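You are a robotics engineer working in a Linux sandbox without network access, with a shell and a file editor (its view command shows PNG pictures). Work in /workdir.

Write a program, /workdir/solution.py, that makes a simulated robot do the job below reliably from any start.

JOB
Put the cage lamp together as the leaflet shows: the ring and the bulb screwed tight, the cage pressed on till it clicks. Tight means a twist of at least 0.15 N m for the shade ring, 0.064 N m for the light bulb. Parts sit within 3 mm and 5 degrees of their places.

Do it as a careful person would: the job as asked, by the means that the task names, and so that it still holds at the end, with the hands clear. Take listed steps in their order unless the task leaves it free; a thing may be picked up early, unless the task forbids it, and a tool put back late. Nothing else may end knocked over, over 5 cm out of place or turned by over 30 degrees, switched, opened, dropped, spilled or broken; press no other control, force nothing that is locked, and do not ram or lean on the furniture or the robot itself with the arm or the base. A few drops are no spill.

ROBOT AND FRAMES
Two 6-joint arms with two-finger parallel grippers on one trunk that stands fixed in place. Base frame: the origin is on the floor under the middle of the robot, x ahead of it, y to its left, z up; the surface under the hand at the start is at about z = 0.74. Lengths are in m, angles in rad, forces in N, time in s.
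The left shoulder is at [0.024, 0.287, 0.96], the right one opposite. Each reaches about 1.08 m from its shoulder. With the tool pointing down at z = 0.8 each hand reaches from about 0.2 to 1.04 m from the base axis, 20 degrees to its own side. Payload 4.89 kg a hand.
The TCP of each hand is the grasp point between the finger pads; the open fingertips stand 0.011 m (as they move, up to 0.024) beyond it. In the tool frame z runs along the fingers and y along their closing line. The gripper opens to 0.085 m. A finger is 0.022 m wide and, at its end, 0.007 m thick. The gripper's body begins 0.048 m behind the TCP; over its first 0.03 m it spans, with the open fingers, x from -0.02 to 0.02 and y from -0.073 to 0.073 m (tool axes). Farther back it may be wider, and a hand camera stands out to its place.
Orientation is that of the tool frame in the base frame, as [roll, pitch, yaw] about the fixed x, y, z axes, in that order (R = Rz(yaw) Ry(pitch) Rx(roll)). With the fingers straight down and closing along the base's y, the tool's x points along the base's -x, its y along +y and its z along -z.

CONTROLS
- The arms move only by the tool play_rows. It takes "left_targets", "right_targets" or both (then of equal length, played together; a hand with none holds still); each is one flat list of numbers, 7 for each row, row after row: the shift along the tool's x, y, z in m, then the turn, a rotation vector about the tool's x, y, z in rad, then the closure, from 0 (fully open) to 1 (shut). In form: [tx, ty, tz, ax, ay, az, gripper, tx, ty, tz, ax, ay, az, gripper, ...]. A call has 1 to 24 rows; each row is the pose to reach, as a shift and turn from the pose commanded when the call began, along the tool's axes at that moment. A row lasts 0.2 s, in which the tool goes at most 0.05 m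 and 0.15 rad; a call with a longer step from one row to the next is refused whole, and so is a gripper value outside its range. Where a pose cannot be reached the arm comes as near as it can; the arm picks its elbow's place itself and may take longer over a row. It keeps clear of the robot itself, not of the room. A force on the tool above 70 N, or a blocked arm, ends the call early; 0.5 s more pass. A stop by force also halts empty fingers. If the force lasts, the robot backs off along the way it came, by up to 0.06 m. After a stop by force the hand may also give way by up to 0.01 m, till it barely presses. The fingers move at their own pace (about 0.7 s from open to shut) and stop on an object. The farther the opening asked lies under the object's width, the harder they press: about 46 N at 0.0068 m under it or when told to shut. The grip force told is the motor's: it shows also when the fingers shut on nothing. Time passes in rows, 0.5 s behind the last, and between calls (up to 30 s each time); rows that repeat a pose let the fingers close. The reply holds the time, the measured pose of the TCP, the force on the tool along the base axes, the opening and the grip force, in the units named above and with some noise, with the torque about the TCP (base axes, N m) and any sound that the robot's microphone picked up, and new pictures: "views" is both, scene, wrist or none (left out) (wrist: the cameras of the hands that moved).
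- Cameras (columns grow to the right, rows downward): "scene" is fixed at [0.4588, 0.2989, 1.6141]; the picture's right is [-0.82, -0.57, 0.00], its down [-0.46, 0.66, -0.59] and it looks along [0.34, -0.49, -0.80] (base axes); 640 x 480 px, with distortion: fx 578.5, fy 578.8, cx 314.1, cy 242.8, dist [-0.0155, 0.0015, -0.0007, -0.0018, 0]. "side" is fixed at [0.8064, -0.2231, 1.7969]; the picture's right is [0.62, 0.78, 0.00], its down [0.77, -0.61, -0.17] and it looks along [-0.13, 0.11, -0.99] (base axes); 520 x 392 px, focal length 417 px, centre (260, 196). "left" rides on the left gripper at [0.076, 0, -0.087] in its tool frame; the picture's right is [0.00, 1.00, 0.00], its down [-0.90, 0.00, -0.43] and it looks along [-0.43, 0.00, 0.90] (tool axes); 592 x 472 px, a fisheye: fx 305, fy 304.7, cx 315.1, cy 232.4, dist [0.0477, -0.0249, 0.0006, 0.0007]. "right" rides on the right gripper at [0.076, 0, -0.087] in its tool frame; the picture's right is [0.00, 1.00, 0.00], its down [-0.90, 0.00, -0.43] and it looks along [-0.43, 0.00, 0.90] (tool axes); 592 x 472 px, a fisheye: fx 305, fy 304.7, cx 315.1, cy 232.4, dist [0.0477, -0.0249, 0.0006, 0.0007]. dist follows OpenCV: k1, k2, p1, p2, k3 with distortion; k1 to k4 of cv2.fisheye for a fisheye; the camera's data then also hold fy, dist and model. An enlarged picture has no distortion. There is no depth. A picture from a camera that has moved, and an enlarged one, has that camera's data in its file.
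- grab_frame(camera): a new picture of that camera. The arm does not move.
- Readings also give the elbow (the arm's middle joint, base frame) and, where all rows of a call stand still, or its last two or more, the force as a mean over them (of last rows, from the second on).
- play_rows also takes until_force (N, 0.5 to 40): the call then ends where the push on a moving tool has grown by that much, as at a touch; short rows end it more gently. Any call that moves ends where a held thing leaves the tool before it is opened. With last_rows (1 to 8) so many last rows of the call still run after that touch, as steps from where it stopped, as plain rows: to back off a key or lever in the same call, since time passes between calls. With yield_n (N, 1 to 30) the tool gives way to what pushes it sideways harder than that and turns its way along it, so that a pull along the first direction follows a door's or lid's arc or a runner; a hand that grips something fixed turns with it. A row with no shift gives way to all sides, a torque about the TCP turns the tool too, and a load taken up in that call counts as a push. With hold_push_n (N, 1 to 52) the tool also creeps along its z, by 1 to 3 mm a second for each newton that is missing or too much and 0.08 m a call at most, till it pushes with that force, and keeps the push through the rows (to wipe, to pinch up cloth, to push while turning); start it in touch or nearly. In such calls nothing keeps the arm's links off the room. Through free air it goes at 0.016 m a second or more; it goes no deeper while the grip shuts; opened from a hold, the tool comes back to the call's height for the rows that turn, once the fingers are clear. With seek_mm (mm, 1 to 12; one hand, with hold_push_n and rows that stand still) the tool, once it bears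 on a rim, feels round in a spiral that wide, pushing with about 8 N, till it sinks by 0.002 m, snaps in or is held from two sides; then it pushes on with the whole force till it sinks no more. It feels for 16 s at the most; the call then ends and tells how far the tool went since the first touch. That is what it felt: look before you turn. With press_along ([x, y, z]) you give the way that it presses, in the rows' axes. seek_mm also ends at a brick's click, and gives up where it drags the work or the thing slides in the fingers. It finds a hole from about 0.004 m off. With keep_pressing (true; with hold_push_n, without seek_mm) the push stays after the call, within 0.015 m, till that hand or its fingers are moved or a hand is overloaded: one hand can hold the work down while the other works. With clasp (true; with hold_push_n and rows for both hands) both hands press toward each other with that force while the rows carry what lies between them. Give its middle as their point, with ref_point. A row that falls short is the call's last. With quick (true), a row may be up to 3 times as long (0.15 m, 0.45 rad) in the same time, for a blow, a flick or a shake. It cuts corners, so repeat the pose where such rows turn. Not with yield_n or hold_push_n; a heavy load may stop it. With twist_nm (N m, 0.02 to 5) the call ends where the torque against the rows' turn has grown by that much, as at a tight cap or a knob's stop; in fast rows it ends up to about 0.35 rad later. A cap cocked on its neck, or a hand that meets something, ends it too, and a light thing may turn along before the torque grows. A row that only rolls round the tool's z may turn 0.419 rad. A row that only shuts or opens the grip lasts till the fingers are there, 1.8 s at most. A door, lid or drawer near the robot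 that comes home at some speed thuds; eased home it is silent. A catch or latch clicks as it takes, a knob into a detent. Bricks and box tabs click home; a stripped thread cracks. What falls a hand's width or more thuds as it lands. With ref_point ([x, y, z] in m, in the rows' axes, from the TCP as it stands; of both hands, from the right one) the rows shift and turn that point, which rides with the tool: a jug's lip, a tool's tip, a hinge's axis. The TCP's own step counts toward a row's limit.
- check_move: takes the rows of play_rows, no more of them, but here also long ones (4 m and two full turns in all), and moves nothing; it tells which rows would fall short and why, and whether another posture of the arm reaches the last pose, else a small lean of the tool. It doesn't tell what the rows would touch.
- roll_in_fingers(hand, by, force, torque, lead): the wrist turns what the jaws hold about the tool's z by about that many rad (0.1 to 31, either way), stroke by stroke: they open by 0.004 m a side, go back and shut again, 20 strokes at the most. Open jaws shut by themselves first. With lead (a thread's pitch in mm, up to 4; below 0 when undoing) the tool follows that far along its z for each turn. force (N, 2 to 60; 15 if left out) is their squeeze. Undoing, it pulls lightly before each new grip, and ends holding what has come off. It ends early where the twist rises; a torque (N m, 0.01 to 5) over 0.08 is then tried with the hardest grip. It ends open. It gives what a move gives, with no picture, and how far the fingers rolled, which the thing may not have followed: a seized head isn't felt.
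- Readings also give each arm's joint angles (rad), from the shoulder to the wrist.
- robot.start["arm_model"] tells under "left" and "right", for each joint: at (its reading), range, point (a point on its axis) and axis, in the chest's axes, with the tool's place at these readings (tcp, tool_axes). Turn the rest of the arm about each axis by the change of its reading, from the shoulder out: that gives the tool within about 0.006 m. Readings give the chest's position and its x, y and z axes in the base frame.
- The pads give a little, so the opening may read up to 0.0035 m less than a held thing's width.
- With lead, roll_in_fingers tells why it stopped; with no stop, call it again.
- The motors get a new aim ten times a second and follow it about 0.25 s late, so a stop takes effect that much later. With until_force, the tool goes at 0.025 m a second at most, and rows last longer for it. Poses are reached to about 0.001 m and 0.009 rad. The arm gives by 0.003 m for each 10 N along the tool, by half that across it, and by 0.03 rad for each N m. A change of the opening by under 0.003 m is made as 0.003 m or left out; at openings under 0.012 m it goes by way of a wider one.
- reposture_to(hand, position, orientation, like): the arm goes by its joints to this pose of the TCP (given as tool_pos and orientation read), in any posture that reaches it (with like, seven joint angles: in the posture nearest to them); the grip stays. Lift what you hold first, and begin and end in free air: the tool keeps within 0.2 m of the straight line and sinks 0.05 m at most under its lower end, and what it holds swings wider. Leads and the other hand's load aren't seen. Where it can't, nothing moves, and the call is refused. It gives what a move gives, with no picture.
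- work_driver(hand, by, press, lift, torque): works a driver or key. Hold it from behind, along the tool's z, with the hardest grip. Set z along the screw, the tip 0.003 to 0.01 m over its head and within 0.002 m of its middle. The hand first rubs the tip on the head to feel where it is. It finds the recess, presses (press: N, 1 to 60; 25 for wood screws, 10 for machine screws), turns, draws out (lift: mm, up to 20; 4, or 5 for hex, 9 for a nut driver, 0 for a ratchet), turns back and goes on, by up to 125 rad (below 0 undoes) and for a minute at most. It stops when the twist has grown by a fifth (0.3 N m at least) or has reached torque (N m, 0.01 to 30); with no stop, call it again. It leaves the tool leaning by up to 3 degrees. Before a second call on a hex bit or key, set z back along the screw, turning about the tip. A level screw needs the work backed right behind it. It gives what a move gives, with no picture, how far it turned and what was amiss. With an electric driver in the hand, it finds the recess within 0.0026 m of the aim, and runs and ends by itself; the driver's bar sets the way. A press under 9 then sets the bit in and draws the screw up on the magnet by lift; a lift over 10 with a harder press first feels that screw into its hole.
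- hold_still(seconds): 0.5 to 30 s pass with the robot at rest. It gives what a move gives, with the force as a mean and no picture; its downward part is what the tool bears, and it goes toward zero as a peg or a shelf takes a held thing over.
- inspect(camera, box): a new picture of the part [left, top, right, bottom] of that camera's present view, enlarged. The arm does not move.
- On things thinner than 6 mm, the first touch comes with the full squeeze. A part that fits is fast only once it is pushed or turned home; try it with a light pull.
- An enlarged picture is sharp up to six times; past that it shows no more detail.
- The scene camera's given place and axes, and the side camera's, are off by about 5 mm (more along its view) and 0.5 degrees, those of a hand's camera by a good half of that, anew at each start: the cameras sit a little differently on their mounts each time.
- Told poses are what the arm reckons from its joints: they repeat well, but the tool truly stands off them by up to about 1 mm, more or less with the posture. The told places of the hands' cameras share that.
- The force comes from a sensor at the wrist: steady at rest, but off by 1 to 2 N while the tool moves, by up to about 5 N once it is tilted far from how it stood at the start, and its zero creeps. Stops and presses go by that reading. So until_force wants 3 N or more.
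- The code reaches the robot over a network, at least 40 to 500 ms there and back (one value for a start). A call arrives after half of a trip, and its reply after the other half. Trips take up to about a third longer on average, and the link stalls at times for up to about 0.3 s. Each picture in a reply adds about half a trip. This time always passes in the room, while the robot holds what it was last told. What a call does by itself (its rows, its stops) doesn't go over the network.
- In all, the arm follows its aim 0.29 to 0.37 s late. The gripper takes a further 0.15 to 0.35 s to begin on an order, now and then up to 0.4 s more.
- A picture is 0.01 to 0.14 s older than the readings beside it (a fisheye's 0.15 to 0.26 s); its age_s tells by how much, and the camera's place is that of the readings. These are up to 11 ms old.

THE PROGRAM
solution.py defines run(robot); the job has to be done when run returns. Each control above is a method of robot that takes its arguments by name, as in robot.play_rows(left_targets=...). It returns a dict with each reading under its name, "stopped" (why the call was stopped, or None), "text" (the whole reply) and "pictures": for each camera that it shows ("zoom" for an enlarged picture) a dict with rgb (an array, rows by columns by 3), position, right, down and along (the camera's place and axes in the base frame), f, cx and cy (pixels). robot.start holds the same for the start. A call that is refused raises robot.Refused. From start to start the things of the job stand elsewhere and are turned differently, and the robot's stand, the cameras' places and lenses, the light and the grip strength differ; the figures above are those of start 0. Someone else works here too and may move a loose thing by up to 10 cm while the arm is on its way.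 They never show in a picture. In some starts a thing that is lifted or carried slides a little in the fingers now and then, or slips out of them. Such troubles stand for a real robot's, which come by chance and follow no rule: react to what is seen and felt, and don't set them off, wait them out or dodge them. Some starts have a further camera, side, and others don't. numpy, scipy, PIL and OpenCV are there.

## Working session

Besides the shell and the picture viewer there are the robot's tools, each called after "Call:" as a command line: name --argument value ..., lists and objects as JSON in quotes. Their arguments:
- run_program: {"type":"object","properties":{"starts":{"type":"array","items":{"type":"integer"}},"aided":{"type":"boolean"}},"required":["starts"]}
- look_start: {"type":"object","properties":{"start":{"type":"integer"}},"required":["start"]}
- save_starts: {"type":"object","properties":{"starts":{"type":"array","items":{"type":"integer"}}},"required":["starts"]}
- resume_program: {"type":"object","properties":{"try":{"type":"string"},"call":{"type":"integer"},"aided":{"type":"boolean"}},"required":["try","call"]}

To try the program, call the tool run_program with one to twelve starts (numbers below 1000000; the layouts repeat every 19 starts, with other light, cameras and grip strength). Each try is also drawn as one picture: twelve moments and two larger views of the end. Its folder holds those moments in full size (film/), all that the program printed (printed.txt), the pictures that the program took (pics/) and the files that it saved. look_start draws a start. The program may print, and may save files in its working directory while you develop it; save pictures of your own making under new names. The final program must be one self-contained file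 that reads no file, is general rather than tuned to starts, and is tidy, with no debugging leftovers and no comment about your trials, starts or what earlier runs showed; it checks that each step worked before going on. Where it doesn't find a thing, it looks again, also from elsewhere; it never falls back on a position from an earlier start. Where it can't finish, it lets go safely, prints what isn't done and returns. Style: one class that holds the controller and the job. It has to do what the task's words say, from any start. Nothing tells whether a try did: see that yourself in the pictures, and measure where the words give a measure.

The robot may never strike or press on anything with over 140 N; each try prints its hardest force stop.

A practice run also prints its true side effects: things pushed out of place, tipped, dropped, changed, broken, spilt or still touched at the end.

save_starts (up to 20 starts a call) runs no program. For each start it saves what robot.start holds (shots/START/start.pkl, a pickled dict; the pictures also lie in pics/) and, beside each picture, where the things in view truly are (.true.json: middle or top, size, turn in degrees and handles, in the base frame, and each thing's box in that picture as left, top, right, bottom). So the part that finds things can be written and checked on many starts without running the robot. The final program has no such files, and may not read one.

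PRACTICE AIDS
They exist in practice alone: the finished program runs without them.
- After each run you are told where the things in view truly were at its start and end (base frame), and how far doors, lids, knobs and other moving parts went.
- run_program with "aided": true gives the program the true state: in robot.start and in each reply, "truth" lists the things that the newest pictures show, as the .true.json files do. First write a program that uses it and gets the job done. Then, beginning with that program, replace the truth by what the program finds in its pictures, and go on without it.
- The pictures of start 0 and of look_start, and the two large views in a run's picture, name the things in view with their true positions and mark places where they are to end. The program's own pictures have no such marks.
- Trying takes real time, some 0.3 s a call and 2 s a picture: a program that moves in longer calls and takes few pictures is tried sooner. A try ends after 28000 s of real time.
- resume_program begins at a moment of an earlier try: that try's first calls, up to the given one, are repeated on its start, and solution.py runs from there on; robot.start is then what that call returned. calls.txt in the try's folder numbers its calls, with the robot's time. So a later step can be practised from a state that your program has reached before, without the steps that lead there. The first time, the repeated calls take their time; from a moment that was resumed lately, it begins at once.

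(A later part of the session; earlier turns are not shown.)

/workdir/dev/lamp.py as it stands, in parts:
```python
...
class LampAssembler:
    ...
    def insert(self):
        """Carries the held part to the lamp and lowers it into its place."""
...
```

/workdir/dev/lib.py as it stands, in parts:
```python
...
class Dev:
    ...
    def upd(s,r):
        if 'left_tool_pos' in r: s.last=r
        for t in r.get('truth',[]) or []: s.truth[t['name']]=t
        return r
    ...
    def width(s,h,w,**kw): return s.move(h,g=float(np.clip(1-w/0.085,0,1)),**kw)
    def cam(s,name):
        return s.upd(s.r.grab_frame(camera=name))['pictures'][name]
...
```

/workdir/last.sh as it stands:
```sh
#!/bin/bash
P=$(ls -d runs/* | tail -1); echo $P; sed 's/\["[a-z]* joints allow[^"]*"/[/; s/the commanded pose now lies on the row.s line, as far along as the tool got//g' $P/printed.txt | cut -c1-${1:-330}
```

```bash
cd /workdir && head -12 runs/015_start2/printed.txt; grep -l heard runs/*/printed.txt; grep -h -o "heard: [a-z ,]*" runs/*/printed.txt | sort | uniq -c; ls runs/015_start2/pics | tail
```

```text
   TRUE wire cage [0.731, 0.052, 0.853] 133.0 0
   TRUE lamp base [0.731, 0.052, 0.781] 8.0 0
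   TRUE shade ring [0.731, 0.052, 0.806] -27.0 0
   TRUE enamel shade [0.732, 0.052, 0.812] -46.0 0
   TRUE light bulb [0.731, 0.052, 0.838] -95.0 0
['stopped', 'text', 'clock', 'left_tool_pos', 'left_orientation', 'left_contact_force', 'left_mean force', 'left_torque', 'left_width', 'left_grip_force', 'left_joint angles', 'left_elbow', 'right_tool_pos', 'right_orientation', 'right_contact_force', 'right_mean force', 'right_torque', 'right_width', 'right_grip_force', 'right_joint angles', 'right_elbow', "right joints allow a turn about the tool's z of", 'chest position', 'chest axes', 'truth', 'pictures', 'arm_model']
touch t=745.1 right [0.7308, 0.0527, 0.9314] [3.142, 0.002, -2.743] F [-1.0, -0.3, 0.9] T [0.04, -0.15, 0.01] w 0.0 g 39.6 ['stopped in row 12 (right hand): the force on the tool changed by as much as was asked; ']
push 5 t=747.6 right [0.7311, 0.0528, 0.9313] [3.142, 0.004, -2.743] F [-1.1, -0.7, 4.0] T [0.05, -0.11, 0.01] w 0.0 g 39.3 []
push 10 t=750.1 right [0.7313, 0.053, 0.9312] [3.141, 0.005, -2.744] F [-1.9, -1.1, 10.9] T [0.0, -0.08, 0.0] w 0.0 g 38.8 []
push 15 t=752.6 right [0.731, 0.053, 0.9311] [3.141, 0.007, -2.744] F [-1.1, -1.2, 14.5] T [0.02, -0.01, 0.01] w 0.0 g 38.9 []
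push 20 t=755.1 right [0.7309, 0.0526, 0.93] [3.141, 0.005, -2.744] F [-4.3, -2.7, 21.2] T [-0.04, 0.05, -0.01] w 0.0 g 39.2 ['heard: snap']
push 25 t=757.7 right [0.731, 0.0527, 0.93] [-3.142, 0.007, -2.744] F [-4.7, -3.2, 24.6] T [-0.02, 0.09, 0.0] w 0.0 g 39.1 []
runs/015_start2/printed.txt
      1 heard: snap
364_side.json
364_side.png
369_right.json
369_right.png
382_side.json
382_side.png
384_side.json
384_side.png
385_right.json
385_right.png
```

View /workdir/runs/015_start2/film.png

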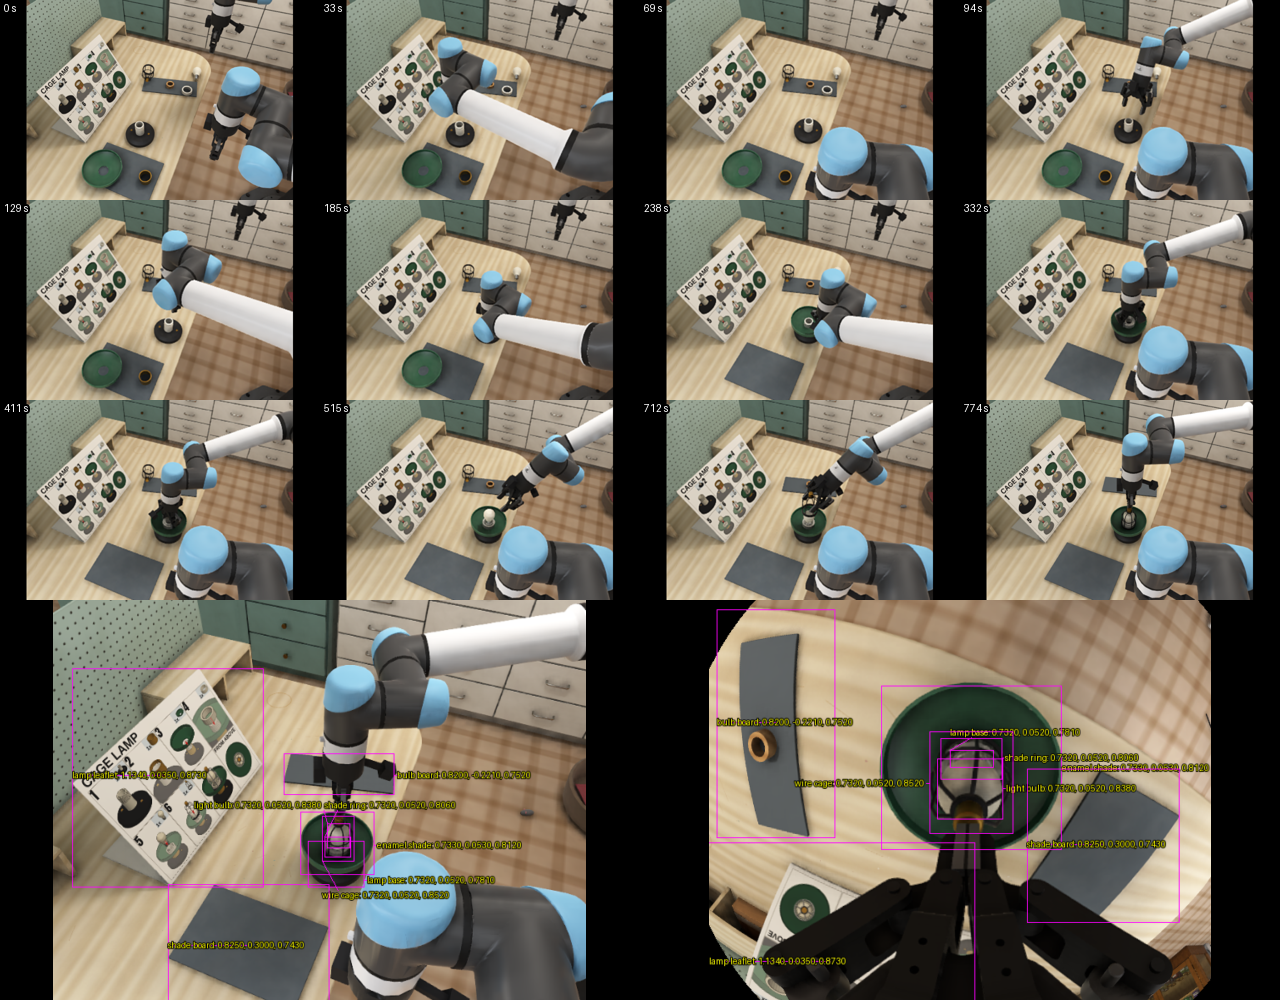

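```bash
cd /workdir && grep -n -E " (65[0-9]|66[0-5])\.[0-9] s" runs/014_start2/calls.txt; cat > solution.py <<'EOF'
import sys
sys.path.insert(0,'/workdir/dev')
from lib import *
def run(robot):
    d=Dev(robot); h='right'
    def tr():
        d.cam('right'); return [(d.truth[n]['yaw'],d.truth[n]['centre'][2]) for n in ('light bulb','lamp base','shade ring')]
    print(tr())
    for k in range(16):
        r=d.upd(robot.play_rows(right_targets=[0,0,0,0,0,0.03,1.0]*3,hold_push_n=12))
        print(k,r['right_joint angles'][6],r['right_torque'],r['right_contact_force'],r.get('heard'),tr())
        if r['right_torque'][2]>0.35: break
    d.width(h,0.06,hold=3)
    print(tr())
    d.width(h,0.0,hold=3)
    for k in range(12):
        r=d.upd(robot.play_rows(right_targets=[0,0,0,0,0,-0.02,1.0]*3,hold_push_n=12))
        print('back',k,r['right_joint angles'][6],r['right_torque'],r['right_contact_force'],r.get('heard'),tr())
EOF
```

```text
278:278 654.6 s play_rows
279:279 656.9 s play_rows
280:280 658.6 s play_rows
281:281 660.3 s play_rows
282:282 662.6 s play_rows
283:283 664.9 s play_rows
```

Call:
resume_program --try "014_start2" --call 279 --aided true

```text
start 2: the program ran to its end; ended at 711 s after 44 calls; force stops 0; side effects: cl bulb is still touched; picture: runs/016_start2/film.png
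truly, at the start (base frame, m): lamp base middle [0.841, 0.118, 0.781], turned 7.0 degrees; brass sleeve middle [0.735, 0.3, 0.761], turned -90.0 degrees; enamel shade middle [0.905, 0.333, 0.764], turned 61.0 degrees; shade ring middle [0.724, -0.215, 0.755], turned -18.0 degrees; light bulb middle [0.711, -0.356, 0.76], turned -177.0 degrees; wire cage middle [0.953, -0.226, 0.778], turned -161.0 degrees; bulb board middle [0.82, -0.221, 0.752], turned -76.0 degrees; shade board middle [0.825, 0.3, 0.743], turned -90.0 degrees
truly, at the end (base frame, m): lamp base middle [0.732, 0.053, 0.781], turned 8.0 degrees; brass sleeve middle [0.732, 0.053, 0.779], turned -90.0 degrees; enamel shade middle [0.733, 0.053, 0.812], turned -46.0 degrees; shade ring middle [0.732, 0.053, 0.806], turned -27.0 degrees; light bulb middle [0.732, 0.053, 0.838], turned -91.0 degrees; wire cage middle [0.953, -0.226, 0.778], turned -161.0 degrees; shade board middle [0.825, 0.3, 0.743], turned -90.0 degrees; bulb board middle [0.82, -0.221, 0.752], turned -76.0 degrees; lamp leaflet middle [1.134, 0.035, 0.873], turned -92.0 degrees
[(-92.0, 0.838), (8.0, 0.781), (-27.0, 0.806)]
0 -0.297 [0.0, 0.01, 0.1] [-3.6, -2.4, 14.2] None [(-93.0, 0.838), (8.0, 0.781), (-27.0, 0.806)]
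1 -0.267 [0.05, 0.13, 0.1] [-2.3, -2.2, 12.6] None [(-95.0, 0.838), (8.0, 0.781), (-27.0, 0.806)]
2 -0.236 [-0.05, 0.06, 0.11] [-2.4, -1.3, 11.3] None [(-97.0, 0.838), (8.0, 0.781), (-27.0, 0.806)]
3 -0.208 [-0.05, 0.04, 0.09] [-3.0, -1.7, 12.5] None [(-99.0, 0.838), (8.0, 0.781), (-27.0, 0.806)]
4 -0.18 [0.0, 0.04, 0.11] [-2.4, -2.0, 10.7] None [(-101.0, 0.838), (8.0, 0.781), (-27.0, 0.806)]
5 -0.145 [0.06, 0.06, 0.1] [-2.6, -2.5, 13.0] None [(-103.0, 0.838), (8.0, 0.781), (-27.0, 0.806)]
6 -0.129 [0.21, 0.13, 0.35] [-2.7, -2.4, 12.5] None [(-103.0, 0.838), (8.0, 0.781), (-27.0, 0.806)]
7 -0.11 [0.14, 0.08, 0.66] [0.4, -0.9, 11.9] None [(-104.0, 0.838), (8.0, 0.781), (-27.0, 0.806)]
[(-103.0, 0.838), (8.0, 0.781), (-27.0, 0.806)]
back 0 -0.108 [0.08, -0.12, 0.2] [-3.8, -3.0, 14.3] None [(-104.0, 0.838), (8.0, 0.781), (-27.0, 0.806)]
back 1 -0.12 [0.05, 0.07, -0.15] [-2.7, -2.4, 12.7] None [(-103.0, 0.838), (8.0, 0.781), (-27.0, 0.806)]
back 2 -0.138 [0.03, 0.03, -0.15] [-3.1, -2.3, 12.7] None [(-102.0, 0.838), (8.0, 0.781), (-27.0, 0.806)]
back 3 -0.161 [0.07, -0.22, -0.15] [-4.1, -2.5, 12.6] None [(-101.0, 0.838), (8.0, 0.781), (-27.0, 0.806)]
back 4 -0.18 [0.07, -0.24, -0.14] [-4.2, -2.5, 12.2] None [(-99.0, 0.838), (8.0, 0.781), (-27.0, 0.806)]
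back 5 -0.202 [-0.03, 0.03, -0.15] [-2.8, -1.7, 12.6] None [(-98.0, 0.838), (8.0, 0.781), (-27.0, 0.806)]
back 6 -0.216 [0.05, -0.17, -0.13] [-3.6, -2.4, 12.1] None [(-97.0, 0.838), (8.0, 0.781), (-27.0, 0.806)]
back 7 -0.237 [0.05, -0.05, -0.14] [-3.4, -2.4, 12.3] None [(-96.0, 0.838), (8.0, 0.781), (-27.0, 0.806)]
back 8 -0.264 [0.01, 0.01, -0.13] [-3.0, -1.9, 12.8] None [(-95.0, 0.838), (8.0, 0.781), (-27.0, 0.806)]
back 9 -0.278 [0.05, -0.23, -0.12] [-4.0, -2.2, 12.9] None [(-94.0, 0.838), (8.0, 0.781), (-27.0, 0.806)]
back 10 -0.3 [-0.01, 0.03, -0.12] [-2.8, -2.0, 12.8] None [(-93.0, 0.838), (8.0, 0.781), (-27.0, 0.806)]
back 11 -0.319 [0.05, 0.04, -0.11] [-2.8, -2.6, 13.1] None [(-91.0, 0.838), (8.0, 0.781), (-27.0, 0.806)]
```

```bash
cd /workdir && ./last.sh 200
```

```text
runs/016_start2
[(-92.0, 0.838), (8.0, 0.781), (-27.0, 0.806)]
0 -0.297 [0.0, 0.01, 0.1] [-3.6, -2.4, 14.2] None [(-93.0, 0.838), (8.0, 0.781), (-27.0, 0.806)]
1 -0.267 [0.05, 0.13, 0.1] [-2.3, -2.2, 12.6] None [(-95.0, 0.838), (8.0, 0.781), (-27.0, 0.806)]
2 -0.236 [-0.05, 0.06, 0.11] [-2.4, -1.3, 11.3] None [(-97.0, 0.838), (8.0, 0.781), (-27.0, 0.806)]
3 -0.208 [-0.05, 0.04, 0.09] [-3.0, -1.7, 12.5] None [(-99.0, 0.838), (8.0, 0.781), (-27.0, 0.806)]
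4 -0.18 [0.0, 0.04, 0.11] [-2.4, -2.0, 10.7] None [(-101.0, 0.838), (8.0, 0.781), (-27.0, 0.806)]
5 -0.145 [0.06, 0.06, 0.1] [-2.6, -2.5, 13.0] None [(-103.0, 0.838), (8.0, 0.781), (-27.0, 0.806)]
6 -0.129 [0.21, 0.13, 0.35] [-2.7, -2.4, 12.5] None [(-103.0, 0.838), (8.0, 0.781), (-27.0, 0.806)]
7 -0.11 [0.14, 0.08, 0.66] [0.4, -0.9, 11.9] None [(-104.0, 0.838), (8.0, 0.781), (-27.0, 0.806)]
[(-103.0, 0.838), (8.0, 0.781), (-27.0, 0.806)]
back 0 -0.108 [0.08, -0.12, 0.2] [-3.8, -3.0, 14.3] None [(-104.0, 0.838), (8.0, 0.781), (-27.0, 0.806)]
back 1 -0.12 [0.05, 0.07, -0.15] [-2.7, -2.4, 12.7] None [(-103.0, 0.838), (8.0, 0.781), (-27.0, 0.806)]
back 2 -0.138 [0.03, 0.03, -0.15] [-3.1, -2.3, 12.7] None [(-102.0, 0.838), (8.0, 0.781), (-27.0, 0.806)]
back 3 -0.161 [0.07, -0.22, -0.15] [-4.1, -2.5, 12.6] None [(-101.0, 0.838), (8.0, 0.781), (-27.0, 0.806)]
back 4 -0.18 [0.07, -0.24, -0.14] [-4.2, -2.5, 12.2] None [(-99.0, 0.838), (8.0, 0.781), (-27.0, 0.806)]
back 5 -0.202 [-0.03, 0.03, -0.15] [-2.8, -1.7, 12.6] None [(-98.0, 0.838), (8.0, 0.781), (-27.0, 0.806)]
back 6 -0.216 [0.05, -0.17, -0.13] [-3.6, -2.4, 12.1] None [(-97.0, 0.838), (8.0, 0.781), (-27.0, 0.806)]
back 7 -0.237 [0.05, -0.05, -0.14] [-3.4, -2.4, 12.3] None [(-96.0, 0.838), (8.0, 0.781), (-27.0, 0.806)]
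back 8 -0.264 [0.01, 0.01, -0.13] [-3.0, -1.9, 12.8] None [(-95.0, 0.838), (8.0, 0.781), (-27.0, 0.806)]
back 9 -0.278 [0.05, -0.23, -0.12] [-4.0, -2.2, 12.9] None [(-94.0, 0.838), (8.0, 0.781), (-27.0, 0.806)]
back 10 -0.3 [-0.01, 0.03, -0.12] [-2.8, -2.0, 12.8] None [(-93.0, 0.838), (8.0, 0.781), (-27.0, 0.806)]
back 11 -0.319 [0.05, 0.04, -0.11] [-2.8, -2.6, 13.1] None [(-91.0, 0.838), (8.0, 0.781), (-27.0, 0.806)]
```

```bash
cd /workdir && grep -A22 "screw ring" runs/014_start2/printed.txt | cut -c1-220; grep -A22 "screw ring" runs/014_start0/printed.txt | cut -c1-220; cat runs/014_start0/printed.txt | cut -c1-200 | head -70
```

```text
 296.5  screw ring
 300.3    lamp 0.74 d [-0.1  0.  -0.5] err [ 0.9 -0.3 -1.5] tilt 0.0/0
 300.3    refit ring 0.68 d [-0.4 -0.2  0.8] 0.5 err [ 0.4 -0.6 -1. ] tilt 0.5/0
 306.4    twist 0.0 j7 -2.80 z 0.8822 [-0.9, -1.0, 0.3]
 317.8    hold 0.0539 [0.1, -0.7, 0.5]
 344.3    twist -0.01 j7 -2.79 z 0.8249 [-0.6, -0.3, 0.0]
 353.8    hold 0.0536 [-0.2, -0.9, -0.2]
 382.5    twist 0.0 j7 -2.80 z 0.8224 [-0.3, -0.5, -0.6]
 392.0    hold 0.0528 [-0.1, -0.7, 0.4]
 419.6    twist -0.01 j7 -2.80 z 0.82 [-0.9, -0.1, -0.4]
 429.0    hold 0.0536 [-0.7, -0.6, -1.0]
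 441.0     stop: ['stopped in row 10 (right hand): the torque grew by the amount asked; the commanded pose is now the measured on'] [0.7315, 0.0532, 0.8233] [0.5, 0.6, -0.2] -0.21
 442.7    twist 0.21 j7 -0.03 z 0.8233 [-3.3, -3.4, 13.4]
 444.4    twist 0.26 j7 -0.01 z 0.8233 [-3.2, -2.7, 13.6]
 446.1    twist 0.29 j7 0.02 z 0.8234 [-3.4, -3.1, 12.7]
 450.9  put_on bulb
 450.9   pick bulb
 462.7     recognise bulb 1.68/0.57/5 (array([ 0.702, -0.319,  0.749]), 'err [ 0.1 -0.5 -1. ] tilt 75.9/78')
 462.7     grip bulb ('right', 'cost 1.24', 'direct', True, 'w', 0.046, 0.064, 'z', array([-0.14,  0.65, -0.75]), 'x', array([-0.17,  0.73,  0.66]), 'lean 0.60') 0.2s
 472.1     refit bulb 0.67 d [ 0.1 -0.1  0.1] 0.3 err [-0.  -0.6 -0.8] tilt 75.7/78
 485.5     hold 0.0455 [-0.5, -0.1, 0.9]
 487.8     refit bulb 0.60 d [-0.7  0.8 -1. ] 0.8 err [ 0.6 -0.8 -1.6] tilt 76.4/78
 487.8   insert
 233.9  screw ring
 236.8    lamp 0.72 d [-0.5  0.3 -0.5] err [-0.7  0.2 -1.6] tilt 0.0/0
 236.8    refit ring 0.67 d [-0.1 -0.2  0.7] 0.4 err [-0.9 -0.1 -1.6] tilt 0.4/0
 241.1    twist -0.01 j7 -2.80 z 0.8808 [0.8, -0.4, -0.3]
 250.5    hold 0.0527 [0.7, 1.0, 1.9]
 276.0    twist -0.01 j7 -2.80 z 0.8257 [1.2, -0.3, -1.3]
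 283.5    hold 0.0536 [0.6, 0.1, -1.4]
 310.2    twist 0.0 j7 -2.80 z 0.8216 [0.8, -0.7, -0.6]
 317.6    hold 0.054 [0.2, -0.8, -1.2]
 343.2    twist -0.01 j7 -2.79 z 0.8193 [1.0, -0.5, -0.8]
 350.8    hold 0.0536 [0.7, -1.0, -0.6]
 362.8     stop: ['stopped in row 9 (right hand): the torque grew by the amount asked; the commanded pose is now the measured one'] [0.7193, -0.0631, 0.8224] [1.1, -0.9, 0.7] -0.15
 364.1    twist 0.21 j7 -0.07 z 0.8224 [-2.9, -2.1, 14.1]
 365.5    twist 0.23 j7 -0.04 z 0.8224 [-1.6, -2.0, 11.1]
 366.8    twist 0.26 j7 -0.02 z 0.8223 [-2.6, -1.8, 12.2]
 368.1    twist 0.23 j7 0.01 z 0.822 [-2.3, -1.4, 11.1]
 369.5    twist 0.35 j7 0.04 z 0.8218 [0.3, 0.0, 10.5]
 373.2  put_on bulb
 373.2   pick bulb
 382.4     recognise bulb 1.55/0.56/4 (array([ 0.831, -0.382,  0.752]), 'err [-0.4 -0.3 -2.4] tilt 74.5/78')
 382.4     grip bulb ('right', 'cost 1.23', 'direct', True, 'w', 0.046, 0.064, 'z', array([ 0.27,  0.59, -0.76]), 'x', array([0.54, 0.56, 0.63]), 'lean 0.60') 0.2s
 392.0     refit bulb 0.58 d [-0.8  1.3  2. ] 1.5 err [-0.4  0.5 -0.5] tilt 74.6/78
 402.5     hold 0.0461 [0.8, -0.1, 0.4]
   0.0  survey
   8.3    recognise base 0.92/0.80/2 (array([ 0.814, -0.184,  0.739]), 'err [ 3.6 -0.7 -1.4] tilt 0.1/0')
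   8.3    recognise sleeve 0.93/0.65/1 (array([0.72 , 0.111, 0.746]), 'err [-3.3 -3.3 -0.2] tilt 0.3/0')
   8.3    recognise shade 0.98/0.54/1 (array([0.854, 0.12 , 0.747]), 'err [-3.6 -3.3  1. ] tilt 0.1/0')
   8.3    recognise ring 0.99/0.72/1 (array([ 0.689, -0.419,  0.744]), 'err [ 3.2  0.1 -2. ] tilt 6.0/0')
   8.3    recognise holder 0.97/0.68/1 (array([ 0.788, -0.38 ,  0.746]), '')
   8.3    recognise bulb 1.85/0.72/5 (array([ 0.835, -0.385,  0.749]), 'err [ 3.7 -2.8 -5.5] tilt 74.3/78')
   8.3    recognise cage 2.00/0.54/5 (array([ 0.903, -0.479,  0.77 ]), 'err [ 2.1  0.3 -1.2] tilt 84.7/85')
  19.4  place_base
  24.1    recognise base 0.87/0.78/1 (array([ 0.813, -0.182,  0.738]), 'err [ 2.8  1.1 -1.9] tilt 0.2/0')
  24.1   pick base
  26.8     recognise base 0.89/0.78/1 (array([ 0.813, -0.182,  0.738]), 'err [ 2.5  0.8 -1.9] tilt 0.2/0')
  26.8     grip base ('right', 'cost 0.00', 'direct', True, 'w', 0.0388, 0.057, 'z', array([ 0.,  0., -1.]), 'x', array([-1., -0., -0.]), 'lean 0.00') 0.0s
  30.9     refit base 0.79 d [ 0.2 -0.9 -0. ] 0.2 err [ 2.6 -0.1 -1.9] tilt 0.3/0
  41.3     hold 0.0389 [2.6, 0.5, -0.1]
  42.9     refit base 0.80 d [ 0.  -0.1 -0.4] 0.3 err [ 2.3 -0.4 -1.9] tilt 0.5/0
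  42.9   put_down
  48.5      stop: ['stopped in row 9 (right hand): the force on the tool changed by as much as was asked; the commanded pose now l'] [0.7223, -0.0636, 0.8129] [0.2, -0.2, -6.0] 0.0
  52.0  calibrate_camera right
  76.3    calib [ 0.0021  0.0007 -0.0001  0.0013  0.0049 -0.0001] [ 0.7193 -0.063   0.7384] 0.00018885766361741282
  76.3  calibrate_camera left
 106.7    calib [-0.0015 -0.0013  0.0047 -0.0051 -0.0003  0.0003] [ 0.7194 -0.0644  0.7402] 0.00015504303691875177
 106.7  put_on sleeve
 106.7   pick sleeve
 110.8     recognise sleeve 0.97/0.80/1 (array([0.723, 0.113, 0.745]), 'err [-0.  -0.6 -1.4] tilt 0.2/0')
 110.8     grip sleeve ('left', 'cost 0.00', 'direct', True, 'w', 0.049, 0.067, 'z', array([ 0.,  0., -1.]), 'x', array([-1.,  0., -0.]), 'lean 0.00') 0.0s
 114.7     refit sleeve 0.70 d [-0.  -0.1  0.6] 0.3 err [-0.1 -0.7 -0.8] tilt 0.5/0
 125.4     hold 0.0488 [-0.2, -0.2, 0.4]
 127.3     refit sleeve 0.76 d [ 0.3 -0.6  0.3] 0.2 err [ 0.5 -1.3 -0.6] tilt 0.6/0
 127.3   insert
 131.4     refit sleeve 0.75 d [-0.6 -0.1  0.3] 0.2 err [ 0.4 -0.6 -0.4] tilt 0.2/1
 131.4     lamp 0.72 d [-0.1  0.4  0.4] err [-0.7 -1.   0.6] tilt 0.0/0
 133.2     refit sleeve 0.74 d [-0.  -0.3 -0.4] 0.1 err [ 0.2 -1.3 -0.9] tilt 0.3/0
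 133.2     lamp 0.72 d [-0.  -0.3 -0.2] err [-0.7 -1.2  0.4] tilt 0.0/0
 145.0      stop: ['stopped in row 11 (left hand): the force on the tool changed by as much as was asked; the commanded pose now l'] [0.7209, -0.0624, 0.7893] [-0.3, -0.3, 1.2] -0.01
 148.5  put_on shade
 148.5   pick shade
 152.5     recognise shade 0.99/0.82/1 (array([0.857, 0.122, 0.745]), 'err [-0.6 -0.7 -0.6] tilt 0.1/0')
 152.5     grip shade ('left', 'cost 0.00', 'direct', True, 'w', 0.0036, 0.022, 'z', array([-0.,  0., -1.]), 'x', array([-1., -0.,  0.]), 'lean 0.00') 0.0s
 156.5     refit shade 0.81 d [ 0.1 -0.1  0.2] 0.2 err [-0.5 -0.8 -0.4] tilt 0.2/0
 167.0     hold 0.0032 [0.4, 0.2, 0.4]
 168.9     refit shade 0.73 d [-1.8 -1.7 -0.6] 0.3 err [-0.3 -0.7 -1.5] tilt 0.2/0
 168.9   insert
 177.8     refit shade 0.64 d [ 1.1 -0.9 -0.5] 0.2 err [ 0.2 -1.5 -1.8] tilt 0.4/1
 177.8     lamp 0.39 d [-0.1  0.2 -0.1] err [-0.8 -1.1  0.3] tilt 0.0/0
 179.7     refit shade 0.63 d [-0.1  0.2  0. ] 0.1 err [-0.  -1.2 -1.7] tilt 0.2/0
 179.7     lamp 0.41 d [ 0.1 -0.4 -0.3] err [-0.7 -1.5  0.1] tilt 0.0/0
 187.9      stop: ['stopped in row 22 (left hand): the force on the tool changed by as much as was asked; the commanded pose now l'] [0.6451, -0.0459, 0.8411] [0.0, -0.2, -0.1] 0.0
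 191.3  put_on ring
 191.3   pick ring
 199.3     recognise ring 1.00/0.69/1 (array([ 0.685, -0.417,  0.746]), 'err [-1.   1.  -0.3] tilt 1.1/0')
 199.3     grip ring ('right', 'cost 0.00', 'direct', True, 'w', 0.0536, 0.072, 'z', array([ 0.02, -0.  , -1.  ]), 'x', array([-1.  ,  0.  , -0.02]), 'lean 0.00') 0.0s
 202.7     refit ring 0.67 d [ 0.2 -0.2 -0.6] 0.2 err [-0.8  0.8 -0.9] tilt 1.2/0
 213.3     hold 0.0536 [0.4, -0.4, -0.8]
 215.3     refit ring 0.53 d [ 0.4  0.4 -1.3] 0.9 err [-0.8  0.2 -2.2] tilt 1.6/0
 215.3   insert
 221.9     refit ring 0.55 d [-0.8  0.1  1.8] 0.8 err [-1.  -0.1 -1.3] tilt 1.0/1
 221.9     lamp 0.72 d [-0.8  1.4 -0.7] err [-1.5 -0.1 -0.7] tilt 0.0/0
 223.7     refit ring 0.52 d [ 0.5 -0.3 -0.7] 0.1 err [-0.9  0.6 -1.9] tilt 0.3/2
 223.7     lamp 0.74 d [ 0.3 -0.  -0.5] err [-1.2 -0.1 -1.2] tilt 0.0/0
 230.4      stop: ['stopped in row 13 (right hand): the force on the tool changed by as much as was asked; the commanded pose now '] [0.7184, -0.0635, 0.8292] [0.3, -0.4, 0.5] -0.01
 233.9  screw ring
 236.8    lamp 0.72 d [-0.5  0.3 -0.5] err [-0.7  0.2 -1.6] tilt 0.0/0
 236.8    refit ring 0.67 d [-0.1 -0.2  0.7] 0.4 err [-0.9 -0.1 -1.6] tilt 0.4/0
 241.1    twist -0.01 j7 -2.80 z 0.8808 [0.8, -0.4, -0.3]
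 250.5    hold 0.0527 [0.7, 1.0, 1.9]
 276.0    twist -0.01 j7 -2.80 z 0.8257 [1.2, -0.3, -1.3]
 283.5    hold 0.0536 [0.6, 0.1, -1.4]
 310.2    twist 0.0 j7 -2.80 z 0.8216 [0.8, -0.7, -0.6]
 317.6    hold 0.054 [0.2, -0.8, -1.2]
```

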